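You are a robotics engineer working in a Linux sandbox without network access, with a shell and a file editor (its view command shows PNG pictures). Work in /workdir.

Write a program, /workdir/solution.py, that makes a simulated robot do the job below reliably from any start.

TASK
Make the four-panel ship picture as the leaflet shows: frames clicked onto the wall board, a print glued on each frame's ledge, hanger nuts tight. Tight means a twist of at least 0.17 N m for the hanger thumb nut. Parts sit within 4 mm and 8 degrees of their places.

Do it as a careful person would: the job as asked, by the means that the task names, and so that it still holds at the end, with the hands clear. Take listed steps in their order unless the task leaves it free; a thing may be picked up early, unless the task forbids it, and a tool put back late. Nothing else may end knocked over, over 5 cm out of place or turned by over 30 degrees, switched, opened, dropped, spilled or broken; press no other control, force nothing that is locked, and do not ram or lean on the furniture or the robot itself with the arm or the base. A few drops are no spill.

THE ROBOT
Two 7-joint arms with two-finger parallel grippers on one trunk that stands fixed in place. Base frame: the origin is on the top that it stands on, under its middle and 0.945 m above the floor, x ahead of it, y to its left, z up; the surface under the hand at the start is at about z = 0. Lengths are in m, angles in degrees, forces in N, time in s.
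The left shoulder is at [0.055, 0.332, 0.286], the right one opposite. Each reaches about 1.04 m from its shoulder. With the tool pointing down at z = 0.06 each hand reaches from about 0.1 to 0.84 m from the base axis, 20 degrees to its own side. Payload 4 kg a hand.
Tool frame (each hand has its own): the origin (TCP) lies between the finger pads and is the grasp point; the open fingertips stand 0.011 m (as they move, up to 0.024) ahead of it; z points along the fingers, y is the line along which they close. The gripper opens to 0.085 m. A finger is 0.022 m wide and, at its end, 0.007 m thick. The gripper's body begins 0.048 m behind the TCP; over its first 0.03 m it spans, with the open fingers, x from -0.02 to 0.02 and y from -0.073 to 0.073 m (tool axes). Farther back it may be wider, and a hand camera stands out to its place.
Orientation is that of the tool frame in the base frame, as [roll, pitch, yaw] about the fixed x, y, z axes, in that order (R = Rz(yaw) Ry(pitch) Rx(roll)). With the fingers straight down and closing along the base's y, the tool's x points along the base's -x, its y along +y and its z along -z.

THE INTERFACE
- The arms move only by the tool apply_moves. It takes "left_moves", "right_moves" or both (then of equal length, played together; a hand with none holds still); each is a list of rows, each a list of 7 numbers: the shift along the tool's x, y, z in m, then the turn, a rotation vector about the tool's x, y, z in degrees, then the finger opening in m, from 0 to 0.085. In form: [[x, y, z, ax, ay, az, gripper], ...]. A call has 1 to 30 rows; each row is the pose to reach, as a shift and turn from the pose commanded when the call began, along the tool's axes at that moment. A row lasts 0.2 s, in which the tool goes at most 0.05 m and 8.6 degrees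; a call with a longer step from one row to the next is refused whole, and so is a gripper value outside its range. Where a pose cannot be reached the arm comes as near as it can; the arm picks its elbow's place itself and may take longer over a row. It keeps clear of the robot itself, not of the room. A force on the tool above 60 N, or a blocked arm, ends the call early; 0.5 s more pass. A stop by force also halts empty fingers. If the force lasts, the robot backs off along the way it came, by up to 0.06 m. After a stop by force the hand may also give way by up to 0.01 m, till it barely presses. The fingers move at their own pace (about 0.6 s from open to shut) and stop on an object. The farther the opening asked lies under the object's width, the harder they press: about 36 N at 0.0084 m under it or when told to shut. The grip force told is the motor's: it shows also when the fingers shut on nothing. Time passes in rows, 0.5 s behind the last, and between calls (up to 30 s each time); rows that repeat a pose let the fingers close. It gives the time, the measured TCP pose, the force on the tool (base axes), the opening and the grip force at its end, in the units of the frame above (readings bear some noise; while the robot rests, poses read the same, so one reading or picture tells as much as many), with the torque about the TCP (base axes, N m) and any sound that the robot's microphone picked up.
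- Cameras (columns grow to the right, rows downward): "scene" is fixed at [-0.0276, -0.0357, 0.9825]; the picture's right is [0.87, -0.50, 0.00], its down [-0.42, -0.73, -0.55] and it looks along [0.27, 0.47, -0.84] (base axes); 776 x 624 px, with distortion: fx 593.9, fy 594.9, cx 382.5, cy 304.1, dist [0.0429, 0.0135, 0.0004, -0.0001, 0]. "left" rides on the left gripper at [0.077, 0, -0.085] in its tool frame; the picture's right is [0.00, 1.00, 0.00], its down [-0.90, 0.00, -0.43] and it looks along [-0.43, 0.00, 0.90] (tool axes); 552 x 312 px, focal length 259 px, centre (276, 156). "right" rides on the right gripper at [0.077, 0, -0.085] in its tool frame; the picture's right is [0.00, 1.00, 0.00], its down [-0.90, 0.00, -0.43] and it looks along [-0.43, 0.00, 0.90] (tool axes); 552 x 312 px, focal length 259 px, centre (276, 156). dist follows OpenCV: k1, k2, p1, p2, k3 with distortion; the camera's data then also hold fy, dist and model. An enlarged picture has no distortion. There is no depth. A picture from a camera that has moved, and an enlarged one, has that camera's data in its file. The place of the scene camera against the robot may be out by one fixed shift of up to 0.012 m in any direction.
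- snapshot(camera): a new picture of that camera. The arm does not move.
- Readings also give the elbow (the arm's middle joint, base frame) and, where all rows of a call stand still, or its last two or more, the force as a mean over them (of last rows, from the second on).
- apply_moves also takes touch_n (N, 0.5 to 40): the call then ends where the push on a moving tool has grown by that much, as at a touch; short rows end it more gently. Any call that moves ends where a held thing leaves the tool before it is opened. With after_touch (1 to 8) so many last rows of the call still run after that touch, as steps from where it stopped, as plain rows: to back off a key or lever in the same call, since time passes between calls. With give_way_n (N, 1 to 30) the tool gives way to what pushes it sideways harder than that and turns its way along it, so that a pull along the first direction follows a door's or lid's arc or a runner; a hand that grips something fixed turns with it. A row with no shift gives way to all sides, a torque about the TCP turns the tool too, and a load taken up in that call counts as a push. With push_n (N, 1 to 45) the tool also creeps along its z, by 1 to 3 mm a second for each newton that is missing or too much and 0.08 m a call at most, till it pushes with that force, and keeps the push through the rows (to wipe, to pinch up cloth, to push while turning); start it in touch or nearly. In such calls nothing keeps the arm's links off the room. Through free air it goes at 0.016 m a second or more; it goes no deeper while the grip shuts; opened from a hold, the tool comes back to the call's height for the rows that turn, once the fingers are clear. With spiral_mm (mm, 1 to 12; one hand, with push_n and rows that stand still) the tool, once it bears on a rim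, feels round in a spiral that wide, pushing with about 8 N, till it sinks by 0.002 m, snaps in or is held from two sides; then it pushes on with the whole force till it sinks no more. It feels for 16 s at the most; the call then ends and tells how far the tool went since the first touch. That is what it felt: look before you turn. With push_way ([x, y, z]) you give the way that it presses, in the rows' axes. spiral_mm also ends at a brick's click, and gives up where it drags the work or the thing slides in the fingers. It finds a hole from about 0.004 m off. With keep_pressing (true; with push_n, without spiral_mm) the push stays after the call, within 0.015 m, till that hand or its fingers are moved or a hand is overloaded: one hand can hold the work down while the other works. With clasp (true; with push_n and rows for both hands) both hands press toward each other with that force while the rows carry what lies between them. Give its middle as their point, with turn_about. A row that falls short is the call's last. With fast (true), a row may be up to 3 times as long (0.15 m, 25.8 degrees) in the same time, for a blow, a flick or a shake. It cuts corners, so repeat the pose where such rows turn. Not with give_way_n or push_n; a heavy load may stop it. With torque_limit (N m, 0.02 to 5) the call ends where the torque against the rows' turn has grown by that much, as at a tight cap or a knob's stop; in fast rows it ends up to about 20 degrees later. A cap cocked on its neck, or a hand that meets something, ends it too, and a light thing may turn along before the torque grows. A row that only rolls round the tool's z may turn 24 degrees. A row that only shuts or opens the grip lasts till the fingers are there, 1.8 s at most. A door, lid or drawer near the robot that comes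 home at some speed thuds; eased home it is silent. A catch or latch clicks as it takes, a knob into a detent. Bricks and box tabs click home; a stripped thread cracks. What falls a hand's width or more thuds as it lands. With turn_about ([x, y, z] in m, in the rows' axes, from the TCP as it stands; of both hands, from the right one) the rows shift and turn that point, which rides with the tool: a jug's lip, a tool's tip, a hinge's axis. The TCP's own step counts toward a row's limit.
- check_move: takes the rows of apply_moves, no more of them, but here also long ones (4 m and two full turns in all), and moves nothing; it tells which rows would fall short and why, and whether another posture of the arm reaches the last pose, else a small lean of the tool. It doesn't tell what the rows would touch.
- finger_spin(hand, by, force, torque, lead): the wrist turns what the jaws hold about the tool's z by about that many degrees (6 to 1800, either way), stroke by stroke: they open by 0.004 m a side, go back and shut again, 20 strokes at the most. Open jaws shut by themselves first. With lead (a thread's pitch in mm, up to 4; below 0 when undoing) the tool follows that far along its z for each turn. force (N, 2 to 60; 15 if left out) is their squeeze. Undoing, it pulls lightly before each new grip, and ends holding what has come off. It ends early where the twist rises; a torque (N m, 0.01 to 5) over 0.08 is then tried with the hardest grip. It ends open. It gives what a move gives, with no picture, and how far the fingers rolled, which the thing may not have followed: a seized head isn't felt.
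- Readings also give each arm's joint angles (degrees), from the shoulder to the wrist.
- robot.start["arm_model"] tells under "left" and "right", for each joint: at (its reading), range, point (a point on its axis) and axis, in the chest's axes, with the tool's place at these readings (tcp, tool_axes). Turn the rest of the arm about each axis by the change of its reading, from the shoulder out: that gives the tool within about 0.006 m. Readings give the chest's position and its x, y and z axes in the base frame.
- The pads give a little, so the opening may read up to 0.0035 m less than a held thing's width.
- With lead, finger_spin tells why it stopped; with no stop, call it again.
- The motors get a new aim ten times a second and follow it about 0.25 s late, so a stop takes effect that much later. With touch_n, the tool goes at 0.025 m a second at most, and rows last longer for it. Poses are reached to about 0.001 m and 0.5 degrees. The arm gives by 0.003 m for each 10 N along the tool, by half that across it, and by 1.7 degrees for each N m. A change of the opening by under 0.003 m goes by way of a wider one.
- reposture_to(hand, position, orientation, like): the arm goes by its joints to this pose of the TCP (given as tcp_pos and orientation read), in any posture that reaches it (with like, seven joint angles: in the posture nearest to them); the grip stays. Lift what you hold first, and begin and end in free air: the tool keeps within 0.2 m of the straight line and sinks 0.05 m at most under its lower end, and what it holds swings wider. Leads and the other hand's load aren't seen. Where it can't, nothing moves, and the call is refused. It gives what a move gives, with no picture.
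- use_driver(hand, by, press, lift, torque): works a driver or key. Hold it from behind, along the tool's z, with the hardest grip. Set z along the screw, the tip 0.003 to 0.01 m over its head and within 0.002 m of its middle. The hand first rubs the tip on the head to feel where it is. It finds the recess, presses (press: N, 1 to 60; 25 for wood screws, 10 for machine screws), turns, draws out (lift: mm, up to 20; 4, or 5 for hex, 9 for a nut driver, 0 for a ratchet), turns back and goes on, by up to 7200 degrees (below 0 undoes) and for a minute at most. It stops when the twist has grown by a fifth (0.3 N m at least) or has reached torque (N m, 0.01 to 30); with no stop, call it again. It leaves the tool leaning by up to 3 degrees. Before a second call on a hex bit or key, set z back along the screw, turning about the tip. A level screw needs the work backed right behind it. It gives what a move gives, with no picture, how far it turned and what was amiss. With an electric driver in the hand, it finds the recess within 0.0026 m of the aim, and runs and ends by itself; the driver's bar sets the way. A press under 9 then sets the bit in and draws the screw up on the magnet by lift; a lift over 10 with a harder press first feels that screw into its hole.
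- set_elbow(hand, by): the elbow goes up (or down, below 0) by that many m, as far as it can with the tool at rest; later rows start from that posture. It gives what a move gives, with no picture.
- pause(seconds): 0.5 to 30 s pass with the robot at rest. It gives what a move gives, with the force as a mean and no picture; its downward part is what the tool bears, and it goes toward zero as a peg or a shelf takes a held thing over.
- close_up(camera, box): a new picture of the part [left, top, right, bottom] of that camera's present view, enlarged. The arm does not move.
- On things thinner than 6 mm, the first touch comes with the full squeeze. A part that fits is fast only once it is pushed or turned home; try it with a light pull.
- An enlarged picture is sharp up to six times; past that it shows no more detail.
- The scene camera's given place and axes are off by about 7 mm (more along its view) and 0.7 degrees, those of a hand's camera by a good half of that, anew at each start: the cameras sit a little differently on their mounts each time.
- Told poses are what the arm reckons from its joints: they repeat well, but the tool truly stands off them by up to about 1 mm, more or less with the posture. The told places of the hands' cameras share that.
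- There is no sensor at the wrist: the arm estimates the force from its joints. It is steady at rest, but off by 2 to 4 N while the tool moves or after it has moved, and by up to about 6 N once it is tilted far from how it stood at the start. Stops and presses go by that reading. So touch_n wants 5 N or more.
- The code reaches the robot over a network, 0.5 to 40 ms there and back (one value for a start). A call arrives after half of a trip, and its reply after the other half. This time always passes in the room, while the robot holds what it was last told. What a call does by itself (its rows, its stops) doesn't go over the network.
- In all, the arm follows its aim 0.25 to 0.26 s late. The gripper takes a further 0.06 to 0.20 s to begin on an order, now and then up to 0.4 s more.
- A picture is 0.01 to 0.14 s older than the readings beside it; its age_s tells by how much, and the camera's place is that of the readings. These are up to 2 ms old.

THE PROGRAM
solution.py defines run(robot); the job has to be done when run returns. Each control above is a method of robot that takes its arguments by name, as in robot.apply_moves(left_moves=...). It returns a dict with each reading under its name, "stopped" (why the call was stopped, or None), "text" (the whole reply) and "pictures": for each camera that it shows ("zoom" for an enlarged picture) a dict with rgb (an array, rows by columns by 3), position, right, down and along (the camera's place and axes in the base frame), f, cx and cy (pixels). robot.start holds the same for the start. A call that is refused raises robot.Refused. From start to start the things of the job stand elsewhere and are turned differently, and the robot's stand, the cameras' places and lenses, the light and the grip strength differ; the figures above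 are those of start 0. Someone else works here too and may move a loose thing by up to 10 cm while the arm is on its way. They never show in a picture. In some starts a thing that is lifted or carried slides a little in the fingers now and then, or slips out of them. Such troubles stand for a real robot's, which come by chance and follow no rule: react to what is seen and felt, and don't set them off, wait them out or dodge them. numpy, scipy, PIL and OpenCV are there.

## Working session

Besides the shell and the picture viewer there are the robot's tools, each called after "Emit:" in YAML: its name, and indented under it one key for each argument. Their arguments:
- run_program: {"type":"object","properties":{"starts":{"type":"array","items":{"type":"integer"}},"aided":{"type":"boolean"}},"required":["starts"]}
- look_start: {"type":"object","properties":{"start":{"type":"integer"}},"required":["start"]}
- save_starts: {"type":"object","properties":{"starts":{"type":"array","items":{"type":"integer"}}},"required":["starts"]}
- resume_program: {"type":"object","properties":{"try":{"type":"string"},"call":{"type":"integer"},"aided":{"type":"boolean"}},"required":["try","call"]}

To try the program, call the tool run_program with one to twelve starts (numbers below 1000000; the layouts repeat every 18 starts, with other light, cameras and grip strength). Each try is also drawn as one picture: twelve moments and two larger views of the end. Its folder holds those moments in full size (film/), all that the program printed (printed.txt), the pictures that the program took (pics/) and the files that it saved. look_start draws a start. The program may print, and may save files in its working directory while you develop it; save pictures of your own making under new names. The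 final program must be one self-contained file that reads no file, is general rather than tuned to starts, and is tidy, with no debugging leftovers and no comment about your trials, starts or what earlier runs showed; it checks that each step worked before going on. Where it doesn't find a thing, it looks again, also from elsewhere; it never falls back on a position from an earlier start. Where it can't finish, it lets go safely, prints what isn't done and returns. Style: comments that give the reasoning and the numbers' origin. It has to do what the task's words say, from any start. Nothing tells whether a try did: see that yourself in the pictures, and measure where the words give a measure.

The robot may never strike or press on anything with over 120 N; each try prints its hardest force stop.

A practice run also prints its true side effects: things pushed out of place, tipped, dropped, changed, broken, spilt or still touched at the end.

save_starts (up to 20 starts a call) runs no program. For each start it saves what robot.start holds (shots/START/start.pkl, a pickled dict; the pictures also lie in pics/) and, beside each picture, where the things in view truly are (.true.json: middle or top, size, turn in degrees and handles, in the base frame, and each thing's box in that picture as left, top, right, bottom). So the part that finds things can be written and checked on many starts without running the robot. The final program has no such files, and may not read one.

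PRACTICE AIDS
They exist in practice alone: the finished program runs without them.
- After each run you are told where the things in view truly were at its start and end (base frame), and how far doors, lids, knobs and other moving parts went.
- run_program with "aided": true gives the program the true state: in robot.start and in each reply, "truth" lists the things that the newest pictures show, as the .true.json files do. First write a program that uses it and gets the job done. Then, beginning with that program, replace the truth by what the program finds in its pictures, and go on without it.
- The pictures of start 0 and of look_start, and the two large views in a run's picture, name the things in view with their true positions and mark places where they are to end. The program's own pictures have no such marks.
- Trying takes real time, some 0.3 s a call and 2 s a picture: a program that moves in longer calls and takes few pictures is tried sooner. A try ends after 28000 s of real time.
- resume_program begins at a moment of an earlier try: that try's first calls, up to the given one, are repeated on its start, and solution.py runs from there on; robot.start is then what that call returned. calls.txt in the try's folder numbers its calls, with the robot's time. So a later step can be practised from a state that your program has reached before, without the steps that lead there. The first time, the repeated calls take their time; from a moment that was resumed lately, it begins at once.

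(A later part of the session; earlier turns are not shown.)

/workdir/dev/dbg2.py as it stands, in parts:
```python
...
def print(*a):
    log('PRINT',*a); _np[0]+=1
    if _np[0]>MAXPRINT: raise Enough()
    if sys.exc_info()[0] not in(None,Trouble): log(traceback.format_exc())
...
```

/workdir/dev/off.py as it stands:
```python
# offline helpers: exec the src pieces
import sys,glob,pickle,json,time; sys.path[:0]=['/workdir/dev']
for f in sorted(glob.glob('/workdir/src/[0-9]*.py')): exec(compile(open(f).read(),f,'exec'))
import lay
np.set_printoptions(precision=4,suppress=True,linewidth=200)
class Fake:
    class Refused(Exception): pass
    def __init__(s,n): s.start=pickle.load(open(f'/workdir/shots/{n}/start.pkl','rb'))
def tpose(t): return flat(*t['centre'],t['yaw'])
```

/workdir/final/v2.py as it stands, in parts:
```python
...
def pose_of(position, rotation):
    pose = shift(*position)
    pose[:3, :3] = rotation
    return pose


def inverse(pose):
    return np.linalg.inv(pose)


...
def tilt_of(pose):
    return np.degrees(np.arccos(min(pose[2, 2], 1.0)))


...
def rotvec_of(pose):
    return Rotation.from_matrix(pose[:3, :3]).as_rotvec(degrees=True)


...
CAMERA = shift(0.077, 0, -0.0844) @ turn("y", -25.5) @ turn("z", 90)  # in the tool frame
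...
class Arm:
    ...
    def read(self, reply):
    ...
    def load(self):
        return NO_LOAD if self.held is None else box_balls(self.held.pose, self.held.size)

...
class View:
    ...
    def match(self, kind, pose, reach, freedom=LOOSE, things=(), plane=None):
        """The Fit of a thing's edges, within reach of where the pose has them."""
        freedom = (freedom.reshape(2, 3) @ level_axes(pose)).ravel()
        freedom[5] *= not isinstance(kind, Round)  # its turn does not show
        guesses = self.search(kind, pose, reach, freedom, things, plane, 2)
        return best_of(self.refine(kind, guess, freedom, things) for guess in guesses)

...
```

```bash
cd /workdir && sed -n '/STEP 13/,$p' runs/049_start228/log.txt | grep -v "reposture\|repost\|close_up" | cut -c1-230 | head -90
```

```text
STEP 13 put on hanger 1 call 37 t 0
    ~<genexpr> board n=397 share=0.60/0.49 d=[3.7, -0.9, 0.0] r=[0.0, 0.0, -0.2] | vs truth [-0.1, -3.7, -8.0] yaw 0.2 tilt 0/0
    ~<genexpr> board n=397 share=0.65/0.53 d=[3.6, -1.5, 0.0] r=[0.0, 0.0, 0.1] | vs truth [-0.6, -3.7, -8.0] yaw 0.6 tilt 0/0
    ~seek board [0.213, -0.089, 0.007]
    ~inspect board from [213, -89, 7] True | vs truth [-0.6, -2.3, -8.0] yaw 0.5 tilt 0/0
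    ~seek hanger [0.338, 0.14, 0.002]
    ~inspect hanger from [338, 140, 2] True | vs truth [-0.3, -0.7, -3.7] yaw 0.2 tilt 1/0
    ~seek hanger [0.288, 0.283, 0.002]
    ~inspect hanger from [288, 283, 2] True | vs truth [-1.3, -0.5, 0.0] yaw 0.5 tilt 0/0
  #52 l t=187 apply_ 1r[-0.0, 0.0, 0.0, -0.0, -0.0, -0.0, 36.0]  p=[292.8, 278.8, 107.9] f=[0.2, 1.9, 1.0] w=35.9 gf=0.1 tz=-0.26 q=[16, 21, -1, 128, 5, 45, 9] 
    ~board_by_mark stud n=87 share=0.89/0.53 d=[-0.8, 0.2, 0.0] r=[0.0, 0.0, -0.0]
    ~pick hanger at [0.336, 0.134, 0.008] left cost 13 tilt 0 final True
  #55 l t=192 apply_ 1r[0.0, -0.0, 0.0, 0.0, -0.0, 0.0, 36.0]  p=[295.1, 37.8, 98.9] f=[-0.9, 0.7, 0.4] w=35.9 gf=0.0 tz=-0.16 q=[51, 27, 0, 117, 0, 36, -56] 
  #57 l t=194 apply_ 1r[0.4, -0.2, -0.0, -0.0, 0.0, 0.0, 36.0]  p=[336.1, 132.7, 111.2] f=[0.2, 1.3, 0.6] w=36.4 gf=0.1 tz=-0.38 q=[35, 22, -1, 122, 2, 37, -36] 
    ~reach_for hanger n=205 share=0.93/0.81 d=[-0.1, -2.6, -0.1] r=[0.8, -0.6, -0.1] | vs truth [-3.0, -0.5, -3.8] yaw 0.1 tilt 1/0
  #59 l t=196 apply_ 2r[-3.3, -0.7, 50.3, -0.7, 0.7, 0.1, 36.0]  p=[332.5, 134.5, 60.7] f=[-0.6, 0.2, 0.1] w=35.9 gf=0.1 tz=-0.12 q=[36, 29, 0, 126, 2, 25, -36] 
    ~reach_for hanger n=205 share=0.92/0.75 d=[0.2, -0.5, -0.2] r=[-0.8, 0.3, -0.0] | vs truth [-3.5, -0.7, -4.2] yaw 0.1 tilt 1/0
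  #61 l t=198 apply_ 8r[-0.1, 0.2, 30.2, 0.2, -0.5, 0.0, 36.0] {'touch_n': 6} p=[333.0, 135.1, 30.7] f=[-1.0, 2.2, 0.7] w=35.9 gf=0.1 tz=-0.07 q=[35, 33, -1, 127, 2, 19, -36] 
  #62 l t=199 apply_ 1r[0.0, 0.0, 0.0, 0.0, 0.0, -0.0, 0.0]  p=[333.2, 134.8, 30.7] f=[-0.9, 1.5, 0.3] w=23.9 gf=23.5 tz=-0.11 q=[35, 33, -1, 127, 2, 19, -36] 
  #63 l t=200 apply_ 3r[0.1, -0.4, -60.0, 0.0, 0.0, -0.0, 0.0]  p=[333.0, 134.5, 91.0] f=[-0.7, 0.2, 0.9] w=4.4 gf=1.7 tz=-0.21 q=[35, 24, -1, 124, 2, 32, -35] 
PRINT put on hanger 1: the left arm was stopped: stopped (left hand): the held thing left the tool; the commanded pose is now the measured one
  #65 l t=203 apply_ 4r[0.0, 0.0, 0.0, -0.0, 0.0, 0.0, 0.0]  p=[333.0, 134.4, 90.5] f=[-0.6, 0.5, 0.9] w=0.0 gf=17.0 tz=-0.22 q=[35, 24, -1, 124, 2, 31, -35] 
  #66 l t=205 apply_ 1r[0.0, 0.0, 0.0, -0.0, 0.0, 0.0, 10.0]  p=[333.0, 134.4, 90.5] f=[-0.6, 0.5, 0.8] w=9.9 gf=0.1 tz=-0.25 q=[35, 24, -1, 124, 2, 31, -35] 
  #67 r t=206 apply_ 4r[0.0, 0.0, 0.0, 0.0, 0.0, -0.0, 85.0]  p=[155.7, -590.5, 368.5] f=[-0.4, -0.5, 1.1] w=85.3 gf=0.1 tz=0.0 q=[-66, -5, 4, 100, 0, 85, 70] 
    ~<genexpr> board n=328 share=0.56/0.46 d=[0.9, 0.0, 0.0] r=[0.0, 0.0, 0.3] | vs truth [-0.4, -3.2, -8.0] yaw 0.8 tilt 0/0
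    ~<genexpr> board n=329 share=0.50/0.42 d=[0.2, -0.1, 0.0] r=[0.0, 0.0, 0.2] | vs truth [-0.7, -2.5, -8.0] yaw 0.7 tilt 0/0
    ~seek board [0.212, -0.091, 0.007]
    ~inspect board from [212, -91, 7] True | vs truth [-0.6, -1.2, -8.0] yaw 0.5 tilt 0/0
    ~seek hanger [0.332, 0.134, 0.002]
    ~inspect hanger from [332, 134, 2] False | vs truth [-1.6, 0.1, -10.0] yaw -2.0 tilt 0/0
  #79 snapshot left
    ~inspect hanger from [333, 133, 2] False | vs truth [-1.2, -0.9, -10.0] yaw 2.8 tilt 0/0
  #85 snapshot left
    ~inspect hanger from [334, 135, 2] True | vs truth [-0.0, -0.9, -3.8] yaw 0.6 tilt 1/0
  #90 l t=292 apply_ 1r[0.0, -0.0, 0.0, 0.0, 0.0, -0.0, 36.0]  p=[287.7, 52.3, 66.8] f=[-0.3, -0.2, -1.0] w=35.9 gf=0.0 tz=-0.05 q=[78, 50, 3, 99, 30, 69, -156] 
    ~board_by_mark stud n=87 share=0.86/0.53 d=[0.3, 0.1, 0.0] r=[0.0, 0.0, 0.0]
    ~pick hanger at [0.334, 0.133, 0.008] left cost 18 tilt 0 final True
  #94 l t=300 apply_ 1r[-0.0, 0.0, 0.0, -0.0, -0.0, -0.0, 36.0]  p=[294.7, 38.5, 98.9] f=[-1.1, 1.2, 0.6] w=35.9 gf=0.0 tz=-0.25 q=[50, 27, -1, 117, 1, 37, -58] 
  #96 l t=302 apply_ 1r[0.4, -0.2, -0.0, 0.0, -0.0, 0.0, 36.0]  p=[335.2, 132.0, 110.7] f=[-0.8, 0.6, 1.2] w=35.9 gf=0.1 tz=-0.07 q=[36, 22, 0, 122, 1, 37, -37] 
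    ~reach_for hanger n=205 share=0.94/0.84 d=[-0.2, -2.7, 0.4] r=[1.3, -0.8, -0.1] | vs truth [-2.7, -0.7, -3.4] yaw 0.5 tilt 1/0
  #98 l t=303 apply_ 2r[-3.9, -1.0, 49.7, -0.9, 1.3, 0.1, 36.0]  p=[330.9, 133.5, 61.0] f=[-0.8, 0.8, 0.4] w=35.9 gf=0.0 tz=-0.01 q=[37, 28, 0, 126, 2, 25, -39] 
    ~reach_for hanger n=205 share=0.91/0.78 d=[0.0, -0.4, -0.6] r=[-1.0, 0.3, -0.0] | vs truth [-3.1, -0.8, -4.1] yaw 0.5 tilt 0/0
  #100 l t=305 apply_ 8r[0.0, 0.1, 30.4, 0.1, -0.6, 0.0, 36.0] {'touch_n': 6} p=[331.7, 133.9, 30.9] f=[-0.2, -1.0, 0.2] w=35.9 gf=0.1 tz=-0.17 q=[36, 33, 0, 128, 1, 19, -38] 
  #101 l t=306 apply_ 1r[0.0, 0.0, 0.0, -0.0, -0.0, 0.0, 0.0]  p=[332.0, 133.7, 33.5] f=[-1.4, -0.2, 6.1] w=22.1 gf=22.8 tz=-0.19 q=[36, 33, 0, 127, 1, 19, -38] 
  #102 l t=307 apply_ 3r[0.2, -0.3, -60.0, -0.0, -0.0, 0.0, 0.0]  p=[331.8, 133.6, 90.9] f=[-0.4, 1.4, 0.2] w=22.1 gf=23.4 tz=-0.22 q=[36, 24, 0, 125, 1, 31, -38] 
    ~see_load hanger n=148 share=0.95/0.82 d=[0.8, 0.4, 3.1] r=[1.5, -1.3, 0.5] | vs truth [-2.5, -0.8, -2.1] yaw 0.6 tilt 2/1
    ~see_load hanger n=148 share=0.95/0.82 d=[0.8, 0.4, 3.1] r=[1.5, -1.3, 0.5] | vs truth [-2.5, -0.8, -2.1] yaw 0.6 tilt 2/1
    ~see_load hanger n=147 share=0.94/0.81 d=[0.0, -0.0, -0.1] r=[-0.0, -0.1, 0.1] | vs truth [-2.5, -0.8, -2.2] yaw 0.7 tilt 2/1
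  #105 l t=313 apply_ 9r[1.5, -0.4, 35.3, -0.1, 0.2, 0.2, 0.0] {'touch_n': 6} p=[296.6, 39.0, 63.6] f=[-1.4, 2.4, 0.7] w=22.1 gf=22.7 tz=-0.21 q=[52, 31, 1, 119, -1, 29, -56] 
    ~true_up ([-0.1, -0.3, 0.2], [-0.2, 0.2, -0.1]) -> ([-0.1, -0.3, 0.2], [-0.2, 0.2, -0.1])
  #106 l t=316 apply_ 19r[-0.1, -0.1, 28.0, -0.0, 0.0, -0.0, 0.0] {'touch_n': 6} p=[296.4, 39.2, 51.6] f=[-0.5, 1.4, 1.1] w=22.1 gf=23.2 tz=-0.17 q=[52, 33, 1, 120, -1, 27, -55] ["stopped in row 10 (left hand): the force on the to
  #107 l t=317 apply_ 6r[0.0, 0.0, 0.0, 0.0, -0.0, 0.0, 0.0] {'push_n': 8, 'push_way': [-0.0069812602979615525, -0.0034905663505109363, 0.9999695385116514]} p=[296.5, 39.0, 51.6] f=[-1.5, 2.8, 8.0] w=22.1 gf=23.4 tz=-0.09 q=[51, 3
  #108 l t=318 apply_ 2r[0.5, -0.0, -49.8, 0.2, -0.1, 0.0, 0.0]  p=[297.1, 39.8, 98.9] f=[-0.3, 1.2, -1.0] w=22.1 gf=22.6 tz=-0.21 q=[52, 26, 1, 117, -1, 36, -55] 
    ~see_load hanger n=147 share=0.96/0.81 d=[0.2, 1.0, 3.1] r=[1.5, -1.1, 0.2] | vs truth [-2.4, -1.6, -2.1] yaw 0.7 tilt 2/1
    ~see_load hanger n=147 share=0.96/0.81 d=[0.2, 1.0, 3.1] r=[1.5, -1.1, 0.2] | vs truth [-2.4, -1.6, -2.1] yaw 0.7 tilt 2/1
    ~see_load hanger n=147 share=0.96/0.82 d=[0.0, -0.0, -0.0] r=[-0.0, -0.0, 0.0] | vs truth [-2.4, -1.6, -2.1] yaw 0.7 tilt 2/1
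  #110 l t=321 apply_ 10r[-0.1, -1.5, 38.0, -0.0, -0.0, 0.2, 0.0] {'touch_n': 6} p=[297.1, 40.4, 60.8] f=[-0.3, 1.8, -0.7] w=22.1 gf=22.8 tz=0.14 q=[51, 32, 1, 119, -1, 29, -55] 
  #111 l t=322 apply_ 1r[-0.4, -0.3, -2.5, -0.0, 0.0, 0.2, 0.0]  p=[296.4, 41.0, 63.1] f=[-1.0, 1.1, -1.2] w=22.1 gf=22.8 tz=-0.21 q=[51, 31, 1, 119, -1, 29, -55] 
    ~true_up ([0.5, -0.3, -2.5], [0.0, -0.0, -0.2]) -> ([-0.2, 0.3, -0.2], [0.0, -0.0, 0.3])
  #112 l t=324 apply_ 19r[-0.1, -0.1, 28.0, 0.0, 0.0, -0.0, 0.0] {'touch_n': 6} p=[296.4, 40.9, 51.6] f=[-1.1, 0.0, 0.4] w=22.1 gf=22.2 tz=-0.24 q=[51, 33, 1, 120, -1, 27, -55] ["stopped in row 11 (left hand): the force on the too
  #113 l t=326 apply_ 6r[0.0, -0.0, 0.0, 0.0, 0.0, -0.0, 0.0] {'push_n': 8, 'push_way': [-0.003490651415223732, -0.0017453177327606496, 0.9999923845803572]} p=[296.6, 40.7, 51.5] f=[-2.0, 1.4, 7.4] w=22.1 gf=22.8 tz=-0.18 q=[51, 3
  #114 l t=327 apply_ 2r[0.2, 0.1, -49.8, -0.0, 0.0, -0.3, 0.0]  p=[296.9, 40.9, 98.7] f=[0.4, 1.5, -1.2] w=22.1 gf=22.7 tz=-0.17 q=[52, 26, 1, 118, -1, 36, -55] 
    ~see_load hanger n=147 share=0.93/0.80 d=[0.1, 0.9, 3.1] r=[1.6, -0.9, 0.0] | vs truth [-2.8, -1.5, -2.5] yaw 0.7 tilt 2/1
    ~see_load hanger n=147 share=0.93/0.80 d=[0.1, 0.9, 3.1] r=[1.5, -0.9, 0.1] | vs truth [-2.8, -1.5, -2.6] yaw 0.8 tilt 2/1
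    ~see_load hanger n=147 share=0.93/0.80 d=[0.0, 0.0, 0.0] r=[0.0, -0.0, -0.0] | vs truth [-2.8, -1.5, -2.5] yaw 0.8 tilt 2/1
  #116 l t=330 apply_ 10r[-0.4, 2.7, 38.0, 0.0, 0.0, -0.0, 0.0] {'touch_n': 6} p=[297.0, 38.5, 59.8] f=[0.0, 1.6, -1.3] w=22.1 gf=22.3 tz=-0.09 q=[52, 32, 1, 119, -1, 29, -55] 
  #117 l t=331 apply_ 1r[-0.3, 0.6, -3.5, 0.1, 0.0, 0.2, 0.0]  p=[295.9, 37.9, 63.8] f=[0.2, 0.5, -0.4] w=22.1 gf=22.6 tz=-0.27 q=[52, 31, 1, 119, -1, 30, -55] 
  #118 l t=331 apply_ 1r[0.8, 0.0, 0.5, -0.0, 0.0, -0.3, 0.0]  p=[297.4, 37.9, 63.3] f=[0.1, 1.1, -1.0] w=22.1 gf=22.3 tz=-0.24 q=[52, 31, 1, 119, -1, 30, -55] 
    ~true_up ([0.3, 0.6, -3.5], [-0.1, -0.0, -0.2]) -> ([0.7, -0.0, -0.0], [0.0, -0.0, -0.3])
  #119 l t=334 apply_ 19r[-0.1, -0.1, 28.0, -0.0, 0.0, -0.0, 0.0] {'touch_n': 6} p=[297.4, 37.9, 51.8] f=[0.1, 0.9, 0.8] w=22.1 gf=23.2 tz=-0.17 q=[52, 33, 1, 119, -1, 28, -55] ["stopped in row 11 (left hand): the force on the too
  #120 l t=336 apply_ 6r[0.0, 0.0, 0.0, 0.0, -0.0, -0.0, 0.0] {'push_n': 8, 'push_way': [-0.003490651415223733, -0.0017453177327606498, 0.9999923845803576]} p=[297.6, 37.7, 51.8] f=[-0.7, 2.1, 7.6] w=22.1 gf=22.6 tz=-0.24 q=[52, 3
  #121 l t=337 apply_ 2r[-0.7, -0.2, -49.5, -0.0, 0.0, 0.3, 0.0]  p=[296.6, 38.2, 97.7] f=[-0.3, 0.3, -0.6] w=22.1 gf=22.8 tz=-0.23 q=[52, 27, 1, 117, -1, 36, -55] 
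    ~see_load hanger n=147 share=0.94/0.79 d=[0.1, 1.0, 3.2] r=[1.5, -1.0, 0.0] | vs truth [-2.2, -1.1, -2.7] yaw 0.8 tilt 2/1
    ~see_load hanger n=147 share=0.94/0.79 d=[0.1, 1.0, 3.2] r=[1.5, -1.0, 0.0] | vs truth [-2.2, -1.1, -2.7] yaw 0.8 tilt 2/1
    ~see_load hanger n=147 share=0.94/0.79 d=[0.0, 0.0, 0.0] r=[0.0, 0.0, -0.0] | vs truth [-2.2, -1.1, -2.7] yaw 0.8 tilt 2/1
  #123 l t=340 apply_ 10r[1.3, -1.3, 38.0, 0.0, 0.0, -0.0, 0.0] {'touch_n': 6} p=[297.6, 38.9, 59.9] f=[-0.3, 1.1, 0.9] w=22.1 gf=23.1 tz=-0.12 q=[52, 32, 1, 119, -1, 29, -54] 
  #124 l t=340 apply_ 1r[0.5, -0.3, -3.5, 0.1, 0.0, -0.2, 0.0]  p=[297.9, 39.6, 62.9] f=[-0.3, 1.1, 0.6] w=22.1 gf=23.0 tz=-0.13 q=[52, 31, 1, 119, -1, 30, -55] 
    ~true_up ([-0.5, -0.4, -3.5], [-0.1, -0.0, 0.2]) -> ([-0.2, 0.3, -0.5], [0.0, -0.0, -0.3])
  #125 l t=343 apply_ 19r[-0.1, -0.0, 28.0, -0.0, 0.0, -0.0, 0.0] {'touch_n': 6} p=[297.8, 39.5, 51.9] f=[-0.6, 1.0, 0.7] w=22.1 gf=23.0 tz=-0.03 q=[52, 33, 1, 120, -1, 28, -55] ["stopped in row 11 (left hand): the force on the to
  #126 l t=345 apply_ 6r[0.0, 0.0, 0.0, 0.0, -0.0, -0.0, 0.0] {'push_n': 8, 'push_way': [-0.003490651415223733, -0.0017453177327606498, 0.9999923845803576]} p=[298.0, 39.2, 51.8] f=[-1.2, 2.0, 7.4] w=22.1 gf=22.8 tz=0.05 q=[51, 33
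  #127 l t=346 apply_ 2r[0.3, 0.1, -49.6, 0.1, 0.0, 0.3, 0.0]  p=[297.9, 39.6, 98.1] f=[0.2, -0.5, -0.1] w=22.1 gf=23.3 tz=-0.28 q=[51, 27, 1, 117, -1, 36, -54] 
    ~see_load hanger n=146 share=0.95/0.80 d=[0.1, 0.9, 3.1] r=[1.5, -0.9, 0.1] | vs truth [-2.9, -1.5, -2.3] yaw 0.3 tilt 2/1
    ~see_load hanger n=147 share=0.94/0.80 d=[0.1, 0.9, 3.2] r=[1.6, -0.8, 0.0] | vs truth [-2.8, -1.5, -2.3] yaw 0.3 tilt 2/1
    ~see_load hanger n=147 share=0.95/0.80 d=[-0.0, 0.0, 0.0] r=[0.0, -0.0, 0.0] | vs truth [-2.8, -1.5, -2.3] yaw 0.3 tilt 2/1
  #129 l t=349 apply_ 10r[-2.9, -0.4, 38.0, -0.0, -0.0, 0.0, 0.0] {'touch_n': 6} p=[295.5, 39.7, 60.2] f=[-0.9, 0.3, -0.6] w=22.1 gf=22.2 tz=-0.14 q=[52, 32, 1, 119, -1, 29, -54] 
  #130 l t=349 apply_ 1r[-0.2, 0.5, -3.2, -0.1, 0.2, -0.2, 0.0]  p=[295.1, 39.9, 63.1] f=[-2.3, -0.2, -0.5] w=22.1 gf=22.8 tz=-0.2 q=[52, 31, 1, 120, -1, 29, -54] 
  #131 l t=350 apply_ 1r[0.2, 0.7, -0.3, 0.3, -0.2, -0.2, 0.0]  p=[295.8, 38.4, 63.2] f=[-2.3, 0.1, -0.3] w=22.1 gf=23.0 tz=-0.25 q=[52, 31, 1, 119, -1, 30, -55] 
    ~true_up ([0.1, 0.5, -3.2], [0.1, -0.2, 0.2]) -> ([0.4, -0.8, -0.2], [0.1, -0.2, -0.3])
  #132 l t=355 apply_ 19r[-0.1, -0.0, 28.0, 0.0, -0.0, 0.0, 0.0] {'touch_n': 6} p=[295.0, 38.5, 38.0] f=[-1.0, 0.5, 1.2] w=22.1 gf=23.0 tz=-0.2 q=[52, 35, 1, 120, -2, 25, -55] ["stopped in row 19 (left hand): the force on the tool
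  #133 l t=356 apply_ 1r[0.0, -0.0, 0.0, -0.0, 0.0, 0.0, 27.0]  p=[295.0, 38.5, 38.0] f=[-1.0, 0.5, 0.5] w=27.3 gf=0.0 tz=-0.2 q=[52, 35, 1, 120, -2, 25, -55] 
```

```bash
cd /workdir && sed -n '/^class View/,/def project/p' src/40_vision.py | head -60; sed -n '/def settle/,/def inspect/p' src/50_scout.py; grep -n "SUPPORTS\|^LOOSE\|^RESTING\|^SLIDING\|^SURE\|^CLEAR\|^TILTS" src/*.py; head -45 runs/049_start229/log.txt | cut -c1-200
```

```text
class View:
    """A picture of a hand camera."""

    def __init__(self, picture, arm):
        self.rgb = picture["rgb"].astype(np.float32)
        axes = Rotation.from_matrix(np.column_stack([picture[k] for k in ("right", "down", "along")]))
        self.told = pose_of(picture["position"], axes.as_matrix())
        self.focal, self.centre = picture["f"], np.array([picture["cx"], picture["cy"]]) - 0.5
        self.arm, self.tool = arm, self.told @ inverse(CAMERA)
        self.fingers = finger_boxes(self.tool, arm.opening)
        self.load = [] if arm.held is None else [(self.tool @ arm.held.pose, arm.held.size + 0.006)]

    @property
    def eye(self):
        return (self.told @ self.arm.mount)[:3, 3]

    def pixels(self, points, mount=None):
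        seen = carry(inverse(self.told @ (self.arm.mount if mount is None else mount)), points)
        return self.centre + self.focal * seen[..., :2] / np.maximum(seen[..., 2:], 1e-3)

    def sample(self, image, pixels):
        pixels = pixels.astype(np.float32)
        return cv2.remap(image, pixels[..., 0], pixels[..., 1], cv2.INTER_LINEAR, borderMode=cv2.BORDER_REPLICATE)

    def shows(self, points, things=()):
        """Whether points are in the picture, and hidden neither by the hand nor by the things."""
        pixels = self.pixels(points)
        shown = ((pixels > 2) & (pixels < np.array(self.rgb.shape[1::-1]) - 3)).all(-1)
        for pose, size in self.fingers + self.load + [(t.pose, t.size - 0.001) for t in things]:
            eye = carry(inverse(pose), self.eye)
            way = carry(inverse(pose), points) - eye + 1e-9
            a, b = ((side * np.array(size) / 2 - eye) / way for side in (-1, 1))
            shown &= np.maximum(np.minimum(a, b).max(-1), 0) > np.minimum(np.maximum(a, b).min(-1), 1)
        return shown

    def hues(self, rgb):
        """Red - green, green - blue and brightness, all against the bench's colour."""
        rgb = (rgb + 4) / self.arm.tint
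        bright = rgb.mean(-1)
        return (rgb[..., 0] - rgb[..., 1]) / bright, (rgb[..., 1] - rgb[..., 2]) / bright, bright

    def colours(self, points):
        return self.hues(self.sample(self.rgb, self.pixels(points)))

    def plan(self, z, step, things=()):
        """A level grid of points over the bench, and which of them show something else than the things."""
        x, y = np.meshgrid(np.arange(-0.08, 0.66, step), self.eye[1] + np.arange(-0.4, 0.4, step))
        points = np.dstack([x, y, np.full(x.shape, z)])
        return points, self.shows(self.eye + (points - self.eye) * self.eye[2] / (self.eye[2] - z), things)

    def bench_colour(self):
        """The commonest hue at the bench's height is the bench's own."""
        points, shown = self.plan(0, 0.008)
        rgb = self.sample(self.rgb, self.pixels(points))[shown] + 4
        hue = np.diff(np.log(rgb))
        count = (norm(hue[:, None] - hue[None, ::11]) < 0.03).sum(0)
        return np.median(rgb[norm(hue - hue[::11][count.argmax()]) < 0.04], 0)

    def candidates(self, kind, things):
        """(contrast, pose) wherever a patch of the kind's shape and colour stands out, best first."""
    def settle(thing, matches, pose):
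        """A thing that seems nearly level and at the height of a support lies on it; sight is less exact.

        It is good to 3 mm in height, but glare can double that: the support that the thing had is preferred.
        """
        off = np.abs(SUPPORTS - max(pose[2, 3] - thing.size[2] / 2, 0))
        off -= 0.003 * (np.abs(SUPPORTS - thing.foot) < 0.001)
        if off.min() < 0.003 and tilt_of(pose) < (3.5 if thing.kind.radius > 0.05 else 6 if len(matches) > 1 else 9):
            height = SUPPORTS[off.argmin()] + thing.size[2] / 2
            return adjust(matches, flat(*pose[:2, 3], height, yaw_of(pose)), SLIDING)
        return pose

    def close_view(self, thing, shun):
        arm, _ = self.look(thing.pose[:3, 3], max(0.2, 1.9 * thing.kind.radius), shun=shun)
        return arm.picture(thing.kind, thing.pose)

    def fit(self, thing, view, pose, reach, freedom):
        """A Fit in one view; it is worth the less if other things hide more than half of the edges there."""
        fit = view.locate(thing, pose, reach, freedom, self.room.over(thing, pose))
        shown = sum(len(match.points) for match in fit.matches)
        part = min(2 * shown / max(len(view.edges(thing.kind, fit.pose, ())[0]), 1), 1)
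        return fit._replace(share=fit.share * part, merit=fit.merit * part)

    @staticmethod
    def stances(thing, view, tilts, supports):
        """Poses that the thing may have where the view shows it, tilted any way, its lowest corner on a support."""
        middle, kind = thing.pose[:3, 3], thing.kind
        lies = shift(*-middle) @ (thing.pose if kind is BOTTLE else level(thing.pose))
        for tilt, support, half_turn in itertools.product(tilts, supports, (0, 180) if kind is HANGER else (0,)):
            for bearing in range(0, 360, 45) if tilt else (0,):
                pose = turn("z", bearing) @ turn("x", tilt) @ turn("z", half_turn - bearing) @ lies
                rise = support - carry(pose, kind.points)[:, 2].min() - middle[2]
                yield shift(*middle + (view.eye - middle) * rise / (view.eye - middle)[2]) @ pose

    def cross_check(self, thing, views, pose):
        """The Fit in two views at once, where a wrong height or tilt cannot hold."""
        for reach, freedom in ((0.008, LOOSE), (0.002, LOOSE), (0.001, RESTING / 5)):
            fits = [self.fit(thing, view, pose, reach, freedom) for view in views]
            matches = [match for fit in fits for match in fit.matches]
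            pose = adjust(matches, pose, LOOSE)
        return Fit(matches, pose, min(fit.share for fit in fits), sum(fit.merit for fit in fits))

    def inspect(self, thing):
src/40_vision.py:16:SLIDING = np.array([0.01, 0.01, 0, 0, 0, 10])
src/40_vision.py:17:RESTING = np.array([0.01, 0.01, 0.001, 2, 2, 10])  # the camera's own error is allowed for
src/40_vision.py:18:LOOSE = np.array([0.01, 0.01, 0.01, 10, 10, 10])
src/50_scout.py:6:SUPPORTS = np.array([0, 0.01, 0.014, 0.018, 0.036])  # bench, hanger rest, board, print rest, frames on the board
src/50_scout.py:7:SURE = 0.55  # share of its edges by which a thing counts as seen; wrong fits stay under a half
src/50_scout.py:9:CLEAR = 0.7  # the same for the board, whose long edges also fit when it is shifted
src/50_scout.py:11:TILTS = {FRAME: (10, 22), PRINT: (10, 22), HANGER: (18, 36), NUT: (20, 40, 65, 90),
src/50_scout.py:189:        off = np.abs(SUPPORTS - max(pose[2, 3] - thing.size[2] / 2, 0))
src/50_scout.py:190:        off -= 0.003 * (np.abs(SUPPORTS - thing.foot) < 0.001)
src/50_scout.py:192:            height = SUPPORTS[off.argmin()] + thing.size[2] / 2
src/50_scout.py:234:            others = [] if thing.traceable else SUPPORTS[np.abs(SUPPORTS - thing.foot) > 0.003]
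STEP 0 look the bench over call 0 t 0
  #1 r t=3 repost dq=2  p=[434.5, -399.6, 339.3] f=[-0.5, -0.5, -0.4] w=85.1 gf=0.1 tz=-0.02 q=[-9, 10, 2, 90, 0, 81, 101] 
  #2 r t=7 repost dq=0  p=[155.4, -589.2, 368.3] f=[-1.3, -0.7, -0.1] w=85.1 gf=0.1 tz=-0.07 q=[-70, -5, 0, 100, 0, 85, 70] 
  #3 l t=11 repost dq=2  p=[269.9, 477.7, 397.2] f=[3.1, -2.0, -1.1] w=85.1 gf=0.0 tz=0.22 q=[-16, -13, 1, 103, 15, 86, -74] 
  #4 snapshot left
  #5 l t=14 repost dq=7  p=[270.2, 671.2, 398.2] f=[2.2, -0.5, -1.3] w=85.1 gf=0.1 tz=0.11 q=[-45, 2, 7, 89, 9, 76, -40] 
  #6 snapshot left
  #7 l t=16 repost dq=3  p=[270.0, 891.5, 398.8] f=[2.9, -2.4, -0.5] w=85.1 gf=0.0 tz=0.17 q=[-65, 30, 3, 51, 5, 84, -22] 
  #8 snapshot left
  #9 l t=24 repost dq=1  p=[270.0, 334.4, 399.4] f=[1.1, 0.1, -1.4] w=85.1 gf=0.0 tz=-0.07 q=[-24, -12, -1, 102, -14, 96, 112] 
  #10 snapshot left
  #11 l t=27 repost dq=2  p=[269.8, 113.6, 399.4] f=[-1.5, -0.1, -2.4] w=85.1 gf=0.1 tz=-0.06 q=[30, -9, -2, 100, -13, 81, 59] 
  #12 snapshot left
  #13 l t=46 repost dq=1  p=[342.3, 310.0, 401.5] f=[-0.3, 0.9, -1.9] w=85.1 gf=0.1 tz=0.1 q=[-10, -12, 0, 102, -13, 82, 56] 
  #14 l t=49 repost dq=1  p=[268.7, 492.2, 399.8] f=[2.8, -1.2, -1.4] w=85.1 gf=0.0 tz=0.02 q=[-53, -15, 0, 104, -12, 82, 53] 
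  #15 snapshot left
  #16 l t=51 repost dq=1  p=[321.4, 491.3, 213.4] f=[1.2, 0.2, -1.8] w=85.1 gf=0.1 tz=0.03 q=[-33, 7, 0, 118, -1, 55, 63] 
  #17 snapshot left
  #18 l t=56 repost dq=2  p=[320.6, 544.0, 107.5] f=[0.2, 0.7, -3.1] w=85.1 gf=0.0 tz=-0.04 q=[-50, 29, -2, 113, -12, 50, 147] 
  #19 snapshot left
  #20 l t=64 repost dq=1  p=[329.9, 463.7, 118.4] f=[0.1, -0.3, -1.9] w=85.1 gf=0.0 tz=-0.13 q=[-21, 28, 0, 114, 7, 56, 1] 
  #21 l t=72 repost dq=2  p=[365.3, 414.4, 149.1] f=[2.3, 0.0, -2.3] w=85.1 gf=0.0 tz=0.17 q=[9, 27, 2, 114, 26, 61, -144] 
  #22 snapshot left
  #23 l t=75 repost dq=1  p=[344.9, 491.9, 117.4] f=[1.7, 0.0, -0.1] w=85.1 gf=0.0 tz=0.07 q=[-29, 20, 1, 124, 0, 36, -150] 
  #24 snapshot left
  #25 l t=86 repost dq=2  p=[272.0, 578.8, 242.2] f=[1.2, -1.4, -0.7] w=85.1 gf=0.0 tz=0.02 q=[-51, 7, -2, 112, 0, 61, -41] 
  #26 l t=92 repost dq=1  p=[156.2, 589.1, 371.2] f=[1.5, -1.5, -3.0] w=85.1 gf=0.0 tz=0.03 q=[-69, -5, 1, 100, 0, 86, 70] 
  #27 r t=96 repost dq=17  p=[402.1, -368.7, 381.5] f=[-0.5, -0.8, -0.3] w=85.1 gf=0.1 tz=0.05 q=[-29, 0, -17, 93, -5, 81, 57] 
  #28 r t=98 repost dq=3  p=[405.0, -174.1, 389.2] f=[-1.2, -0.3, -0.7] w=85.1 gf=0.0 tz=0.0 q=[6, 3, -12, 90, -8, 79, 50] 
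  #29 r t=100 repost dq=3  p=[296.2, 8.6, 398.0] f=[-1.2, -1.2, -1.1] w=85.1 gf=0.1 tz=0.01 q=[45, 5, -3, 87, -10, 77, 44] 
  #30 snapshot right
  #31 r t=102 repost dq=2  p=[295.9, 61.3, 224.9] f=[-0.6, -1.0, 0.8] w=85.1 gf=0.1 tz=0.01 q=[57, 24, -2, 92, 0, 64, 31] 
  #32 snapshot right
  #33 r t=107 repost dq=4  p=[340.6, 34.2, 117.6] f=[-0.4, -0.1, -0.2] w=85.1 gf=0.1 tz=-0.01 q=[40, 36, -4, 97, -16, 53, 117] 
  #34 snapshot right
  #35 r t=114 repost dq=1  p=[260.0, 20.0, 118.2] f=[-1.6, -1.5, -0.3] w=85.1 gf=0.0 tz=0.02 q=[66, 31, -1, 105, 12, 52, -2] 
  #36 r t=121 repost dq=1  p=[206.2, 59.8, 159.7] f=[-0.2, -1.3, -0.5] w=85.1 gf=0.0 tz=0.05 q=[92, 26, 1, 113, 41, 50, -120] 
  #37 snapshot right
  #38 r t=124 repost dq=1  p=[283.7, 81.6, 128.0] f=[-0.9, -0.5, -0.2] w=85.1 gf=0.1 tz=0.01 q=[61, 33, -1, 97, 1, 50, -122] 
  #39 snapshot right
    ~board: d=[-2.3, -0.4, -8.0] yaw 0.1 tilt 0/0
    ~bow print: d=[0.4, 0.5, -0.5] yaw -0.9 tilt 0/0
    ~rock print: d=[2.5, -3.0, -0.5] yaw -1.0 tilt 0/0
    ~wave print: d=[-1.0, 0.2, -0.5] yaw -0.7 tilt 0/0
    ~stern print: d=[1.4, -3.1, -0.5] yaw -1.0 tilt 0/0
```

```bash
cd /workdir && cat > dev/j48.py <<'E'
exec(open('/workdir/dev/data.py').read())
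import json,sys,os,glob
for f in sorted(glob.glob('/workdir/shots/*/start.pkl'))[:24]:
    s=pickle.load(open(f,'rb')); out=[]
    for h in('left','right'):
        d=s['pictures'][h]; cam=pose_of(d['position'],np.array([d['right'],d['down'],d['along']]).T)
        tool=cam@inverse(CAMERA); out.append(np.round((tool[:3,3]-s[h+'_tcp_pos'])*1e3,1).tolist())
    print(f.split('/')[-2],out)
for f in sorted(glob.glob('/workdir/runs/049_start229/k0*.pkl'))[-14:]:
    k=pickle.load(open(f,'rb')); d=k['pic']; cam=pose_of(d['position'],np.array([d['right'],d['down'],d['along']]).T)
    print(os.path.basename(f),k['side'],np.round((cam@inverse(CAMERA))[:3,3]*1e3,1),np.round(k['mount'][:3,3]*1e3,1),np.round(rotvec_of(k['mount']),2))
E
OMP_NUM_THREADS=1 python3 dev/j48.py
```

```text
0 [[-0.3, 0.0, 0.4], [0.7, 0.8, -0.0]]
1 [[1.0, -0.3, -0.1], [-1.0, -0.8, -0.5]]
10 [[-0.1, -0.7, -0.1], [-0.6, 0.5, 0.1]]
11 [[-0.1, -0.3, -0.1], [-0.6, 1.3, -0.3]]
12 [[0.1, -0.9, -0.1], [-0.8, 0.7, -0.4]]
13 [[0.6, -0.4, -0.1], [-0.5, -1.0, -0.1]]
14 [[0.5, 0.3, -0.2], [0.5, -1.3, -0.5]]
15 [[0.1, -0.4, -0.6], [-1.1, -0.9, -0.2]]
16 [[0.1, -0.5, -0.6], [-1.1, 0.7, -0.5]]
17 [[-0.2, 0.3, -0.1], [1.3, 0.4, -0.1]]
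2 [[0.2, 0.5, -0.1], [0.4, -1.0, -0.3]]
3 [[0.2, 0.5, -0.2], [0.8, -0.5, -0.4]]
4 [[0.2, -0.4, -0.1], [-0.5, 0.5, 0.1]]
5 [[-0.2, 0.3, -0.3], [1.1, 0.1, -0.2]]
6 [[-0.4, 0.0, -0.1], [1.1, 0.8, -0.1]]
7 [[-0.0, 0.3, 0.0], [1.0, 0.3, -0.4]]
8 [[-0.1, 0.3, -0.1], [1.1, -0.3, -0.3]]
9 [[0.3, 0.4, -0.2], [0.2, -0.8, -0.0]]
k0099_v.pkl left [145.5 541.3  55.1] [  1.4   1.7 -14.3] [-0.15  0.03  0.02]
k0107_v.pkl left [295.5 539.8 264.4] [  1.4   1.7 -14.3] [-0.15  0.03  0.02]
k0109_v.pkl left [155.5 525.  112.6] [  1.4   1.7 -14.3] [-0.15  0.03  0.02]
k0111_v.pkl left [140.8 573.8 101.3] [  1.4   1.7 -14.3] [-0.15  0.03  0.02]
k0114_v.pkl left [403.1 614.7  99.6] [  1.4   1.7 -14.3] [-0.15  0.03  0.02]
k0118_v.pkl left [159.3 556.7 104.2] [  1.4   1.7 -14.3] [-0.15  0.03  0.02]
k0120_v.pkl left [161.4 545.8  55.1] [  1.4   1.7 -14.3] [-0.15  0.03  0.02]
k0125_v.pkl left [295.5 539.4 264.5] [  1.4   1.7 -14.3] [-0.15  0.03  0.02]
k0127_v.pkl left [120.4 607.7  60.5] [  1.4   1.7 -14.3] [-0.15  0.03  0.02]
k0130_v.pkl left [121.  554.2 397.2] [  1.4   1.7 -14.3] [-0.15  0.03  0.02]
k0132_v.pkl left [187.9 608.8 112.6] [  1.4   1.7 -14.3] [-0.15  0.03  0.02]
k0135_v.pkl left [416.6 615.1 100.3] [  1.4   1.7 -14.3] [-0.15  0.03  0.02]
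k0139_v.pkl left [182.7 625.  104.8] [  1.4   1.7 -14.3] [-0.15  0.03  0.02]
k0141_v.pkl left [184.3 615.   55.8] [  1.4   1.7 -14.3] [-0.15  0.03  0.02]
```

```bash
cd /workdir && cat > dev/k48.py <<'E'
exec(open('/workdir/dev/data.py').read())
import json,sys,os,glob,re
for run in sys.argv[1:]:
    last={}; P={}
    for l in open('/workdir/runs/%s/log.txt'%run):
        m=re.match(r'\s+#(\d+) ([lr]) t=.* p=(\[.*?\])',l)
        if m: last[m[2]]=np.array(json.loads(m[3]))
        m=re.match(r'\s+#(\d+) (snapshot|close_up) (l|r)',l)
        if m and m[3] in last: P[int(m[1])]=last[m[3]]
    D={'left':[],'right':[]}
    for f in sorted(glob.glob('/workdir/runs/%s/k0*.pkl'%run)):
        k=pickle.load(open(f,'rb')); d=k['pic']; cam=pose_of(d['position'],np.array([d['right'],d['down'],d['along']]).T); n=int(os.path.basename(f)[1:5])
        t=cam@inverse(CAMERA)
        if n in P:
            e=t[:3,3]*1e3-P[n]; D[k['side']].append(np.r_[e,t[:3,:3].T@e])
            if len(sys.argv)==2: print(n,k['side'],np.round(e,1),'tool axes',np.round(t[:3,:3].T@e,1),'tilt %.0f'%(180-tilt_of(t)),round(d['f']))
    for h in D:
        if D[h]: print(run,h,len(D[h]),'mean',np.round(np.mean(D[h],0),1),'sd',np.round(np.std(D[h],0),1))
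E
OMP_NUM_THREADS=1 python3 dev/k48.py 049_start229 | head -50; OMP_NUM_THREADS=1 python3 dev/k48.py 049_start228 $(ls runs | grep -E '^04[0-7]' | while read r; do [ -f runs/$r/log.txt ] && echo $r; done | tail -14)
```

```text
4 left [ 0.1 -0.4 -3.7] tool axes [-1.3  0.1  3.5] tilt 16 259
6 left [-0.1 -0.3 -3.4] tool axes [-1.2 -0.1  3.1] tilt 15 259
8 left [-0.2 -0.2 -3.6] tool axes [-1.2 -0.2  3.4] tilt 16 259
10 left [ 0.2  1.4 -3.9] tool axes [-2.4 -0.2  3.4] tilt 15 259
12 left [ 0.2  1.4 -3.2] tool axes [-2.2 -0.2  2.7] tilt 15 259
15 left [-0.7  0.6 -3.5] tool axes [-1.6 -0.6  3.2] tilt 15 259
17 left [-1.6  1.4 -3.3] tool axes [-2.1 -0.4  3.3] tilt 1 259
19 left [ 0.3  1.4 -3.7] tool axes [-2.3 -0.3  3.2] tilt 16 259
22 left [ 0.1  0.4 -3.7] tool axes [-1.6  0.3  3.3] tilt 30 259
24 left [ 1.5  0.3 -3.5] tool axes [-1.5  0.3  3.5] tilt 0 259
30 right [ 0.4 -0.9 -0.4] tool axes [-1.   0.4  0.1] tilt 15 259
32 right [ 0.1 -0.9 -0.3] tool axes [-0.9  0.1  0.3] tilt 1 259
34 right [ 0.6 -1.3 -0.1] tool axes [-1.2 -0.8 -0.2] tilt 15 259
37 right [ 0.  -0.8 -0.1] tool axes [-0.   0.8  0.1] tilt 30 259
39 right [ 0.4 -0.7 -0.1] tool axes [ 0.9 -0.   0.1] tilt 1 259
41 right [ 0.3 -1.1 -0.1] tool axes [-1.   0.3 -0.5] tilt 31 314
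46 left [-1.1  1.3 -3.6] tool axes [-2.5 -0.6  3. ] tilt 15 778
48 left [-0.4  1.3 -4.1] tool axes [-2.3 -0.3  3.6] tilt 15 825
51 left [-0.3  0.2 -3.7] tool axes [-1.8 -0.2  3.3] tilt 24 1155
55 left [-0.1  0.6 -3.7] tool axes [-2.  -0.3  3.2] tilt 24 940
57 left [ 0.   0.6 -3.7] tool axes [-1.9 -0.4  3.2] tilt 24 749
65 left [-0.4  1.2 -3.7] tool axes [-2.2 -0.2  3.2] tilt 16 313
67 left [-1.4 -1.4 -2.9] tool axes [-1.1 -0.5  3.2] tilt 14 1101
70 left [ 2.7  0.3 -2.6] tool axes [-1.4  0.3  3.5] tilt 24 1060
74 left [ 1.6 -1.6 -2.3] tool axes [-1.1  0.2  3. ] tilt 24 1202
76 left [ 1.7 -1.9 -2.6] tool axes [-1.3  0.   3.4] tilt 24 1037
84 left [-0.9  0.3 -3.7] tool axes [-1.8 -0.3  3.3] tilt 15 483
86 left [ 1.3 -1.7 -3. ] tool axes [-1.2  0.3  3.4] tilt 14 909
88 left [-0.5 -0.6 -3.8] tool axes [-1.8 -0.2  3.5] tilt 16 259
90 left [-0.1  1.2 -3.4] tool axes [-2.  -0.5  3. ] tilt 15 860
93 left [-1.1  0.6 -3.5] tool axes [-1.8 -0.6  3.2] tilt 12 1123
97 left [-0.4  1.4 -3.5] tool axes [-2.1 -0.2  3.2] tilt 12 935
99 left [-0.4  1.4 -3.3] tool axes [-2.  -0.3  2.9] tilt 12 749
107 left [-0.6  1.3 -3.6] tool axes [-2.3 -0.1  3.1] tilt 15 314
109 left [-1.3 -1.7 -3.1] tool axes [-1.3 -0.2  3.5] tilt 14 952
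111 left [-0.3  0.9 -3.5] tool axes [-1.8 -0.2  3.1] tilt 15 793
114 left [-1.   0.6 -3.5] tool axes [-1.7 -0.6  3.2] tilt 12 1127
118 left [-0.3  1.5 -3.4] tool axes [-2.2 -0.1  3. ] tilt 12 929
120 left [-0.3  1.4 -3.3] tool axes [-2.1 -0.1  2.9] tilt 12 753
125 left [-0.4  1.2 -3.7] tool axes [-2.2 -0.2  3.3] tilt 15 314
127 left [ 0.5 -0.4 -3.7] tool axes [-2.2 -0.3  3. ] tilt 46 899
130 left [-0.6  0.9 -3.6] tool axes [-1.9 -0.4  3.2] tilt 16 259
132 left [ 0.1 -2.1 -2.8] tool axes [-1.4  0.1  3.3] tilt 15 879
135 left [ 2.3  0.4 -3.1] tool axes [-1.7  0.4  3.5] tilt 12 1076
139 left [ 0.5 -1.7 -3.1] tool axes [-1.1  0.1  3.4] tilt 12 1060
141 left [ 0.3 -1.7 -2.8] tool axes [-1.1 -0.   3.1] tilt 12 899
049_start229 left 40 mean [-0.   0.2 -3.4 -1.8 -0.2  3.2] sd [0.9 1.1 0.4 0.4 0.3 0.2]
049_start229 right 6 mean [ 0.3 -1.  -0.2 -0.5  0.1 -0. ] sd [0.2 0.2 0.1 0.7 0.5 0.3]
049_start228 left 70 mean [-0.6 -0.5 -0.2 -0.3  0.2  0.2] sd [0.2 0.2 0.2 0.5 0.5 0.2]
049_start228 right 7 mean [ 0.2  1.1 -0.2 -0.   0.2  0.2] sd [0.2 0.2 0.1 0.7 0.9 0.3]
042_start212 left 56 mean [ 0.3 -0.4 -0.2 -0.   0.1  0.2] sd [0.2 0.2 0.2 0.4 0.4 0.2]
042_start212 right 56 mean [-1.1 -0.1 -0.3  0.  -0.4  0.3] sd [0.2 0.2 0.2 0.9 0.6 0.3]
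042_start213 left 112 mean [ 0.5  0.3 -0.2 -0.1 -0.1  0.1] sd [0.2 0.2 0.2 0.4 0.5 0.2]
042_start213 right 13 mean [ 0.5 -1.2 -0.3 -1.   0.2 -0.2] sd [0.1 0.1 0.1 0.7 0.5 0.5]
042_start214 left 100 mean [ 0.2 -0.2 -0.1 -0.1  0.   0.1] sd [0.2 0.2 0.2 0.3 0.3 0.2]
042_start214 right 18 mean [-0.9  0.  -0.3 -0.1 -0.6  0.3] sd [0.1 0.2 0.2 0.4 0.7 0.2]
043_start202 left 6 mean [-0.2 -0.2 -0.1 -0.2  0.1  0.2] sd [0.2 0.2 0.1 0.2 0.3 0.1]
044_start202 left 32 mean [-0.2 -0.2 -0.2 -0.2 -0.   0.1] sd [0.2 0.2 0.2 0.3 0.3 0.2]
044_start202 right 2 mean [ 0.1  0.7 -0.4  0.5  0.1  0.6] sd [0.1 0.  0.1 0.1 0.1 0.1]
045_start202 left 42 mean [-0.2 -0.2 -0.1 -0.2  0.1  0.1] sd [0.2 0.2 0.2 0.2 0.3 0.2]
045_start202 right 2 mean [ 0.5  1.1 -0.2  0.   1.2  0.2] sd [0.  0.  0.1 0.  0.  0.1]
047_start210 left 17 mean [ 0.6  0.1 -0.3 -0.3 -0.3  0.3] sd [0.2 0.1 0.2 0.4 0.4 0.2]
047_start210 right 63 mean [-0.6 -1.3 -0.3 -0.4  0.2  0.3] sd [0.2 0.2 0.2 0.6 1.2 0.3]
047_start217 left 71 mean [-0.7 -0.  -0.2 -0.4 -0.1  0.2] sd [0.2 0.2 0.2 0.5 0.3 0.2]
047_start217 right 6 mean [ 0.7  1.  -0.4 -0.3  0.1  0.4] sd [0.2 0.2 0.1 0.7 0.9 0.2]
047_start220 left 75 mean [-0.6  0.1 -0.1 -0.4 -0.1  0.2] sd [0.2 0.2 0.2 0.4 0.3 0.2]
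047_start220 right 6 mean [ 0.5  0.7 -0.3 -0.3  0.2  0.3] sd [0.1 0.3 0.1 0.5 0.7 0.2]
047_start222 left 74 mean [ 0.1 -0.7 -0.2 -0.1  0.2  0.2] sd [0.2 0.2 0.2 0.5 0.5 0.2]
047_start222 right 5 mean [-1.3  0.6 -0.2  0.1 -0.2  0.1] sd [0.2 0.1 0.2 1.1 0.8 0.4]
047_start223 left 75 mean [ 0.3  0.2 -0.1 -0.2 -0.   0.1] sd [0.2 0.2 0.2 0.3 0.3 0.2]
047_start223 right 6 mean [-0.2 -1.1 -0.  -0.7 -0.1 -0.2] sd [0.3 0.3 0.2 0.6 0.7 0.2]
047_start227 left 97 mean [ 0.2  0.5 -0.2 -0.1 -0.1  0.1] sd [0.2 0.2 0.2 0.4 0.4 0.2]
047_start227 right 6 mean [ 0.7 -0.7 -0.2 -0.3  0.   0.1] sd [0.1 0.1 0.2 0.7 0.6 0.3]
047_start57 left 57 mean [ 0.4  0.2 -0.1 -0.2 -0.   0.1] sd [0.2 0.2 0.2 0.3 0.4 0.2]
047_start57 right 7 mean [-0.1 -1.1 -0.3 -0.7 -0.   0. ] sd [0.2 0.2 0.2 0.7 0.6 0.2]
047_start74 left 45 mean [ 0.1 -0.9 -0.3 -0.1 -0.   0.3] sd [0.2 0.2 0.2 0.6 0.7 0.3]
047_start74 right 14 mean [-1.   0.4 -0.3  0.1 -0.5  0.3] sd [0.3 0.2 0.2 0.7 0.7 0.3]
```

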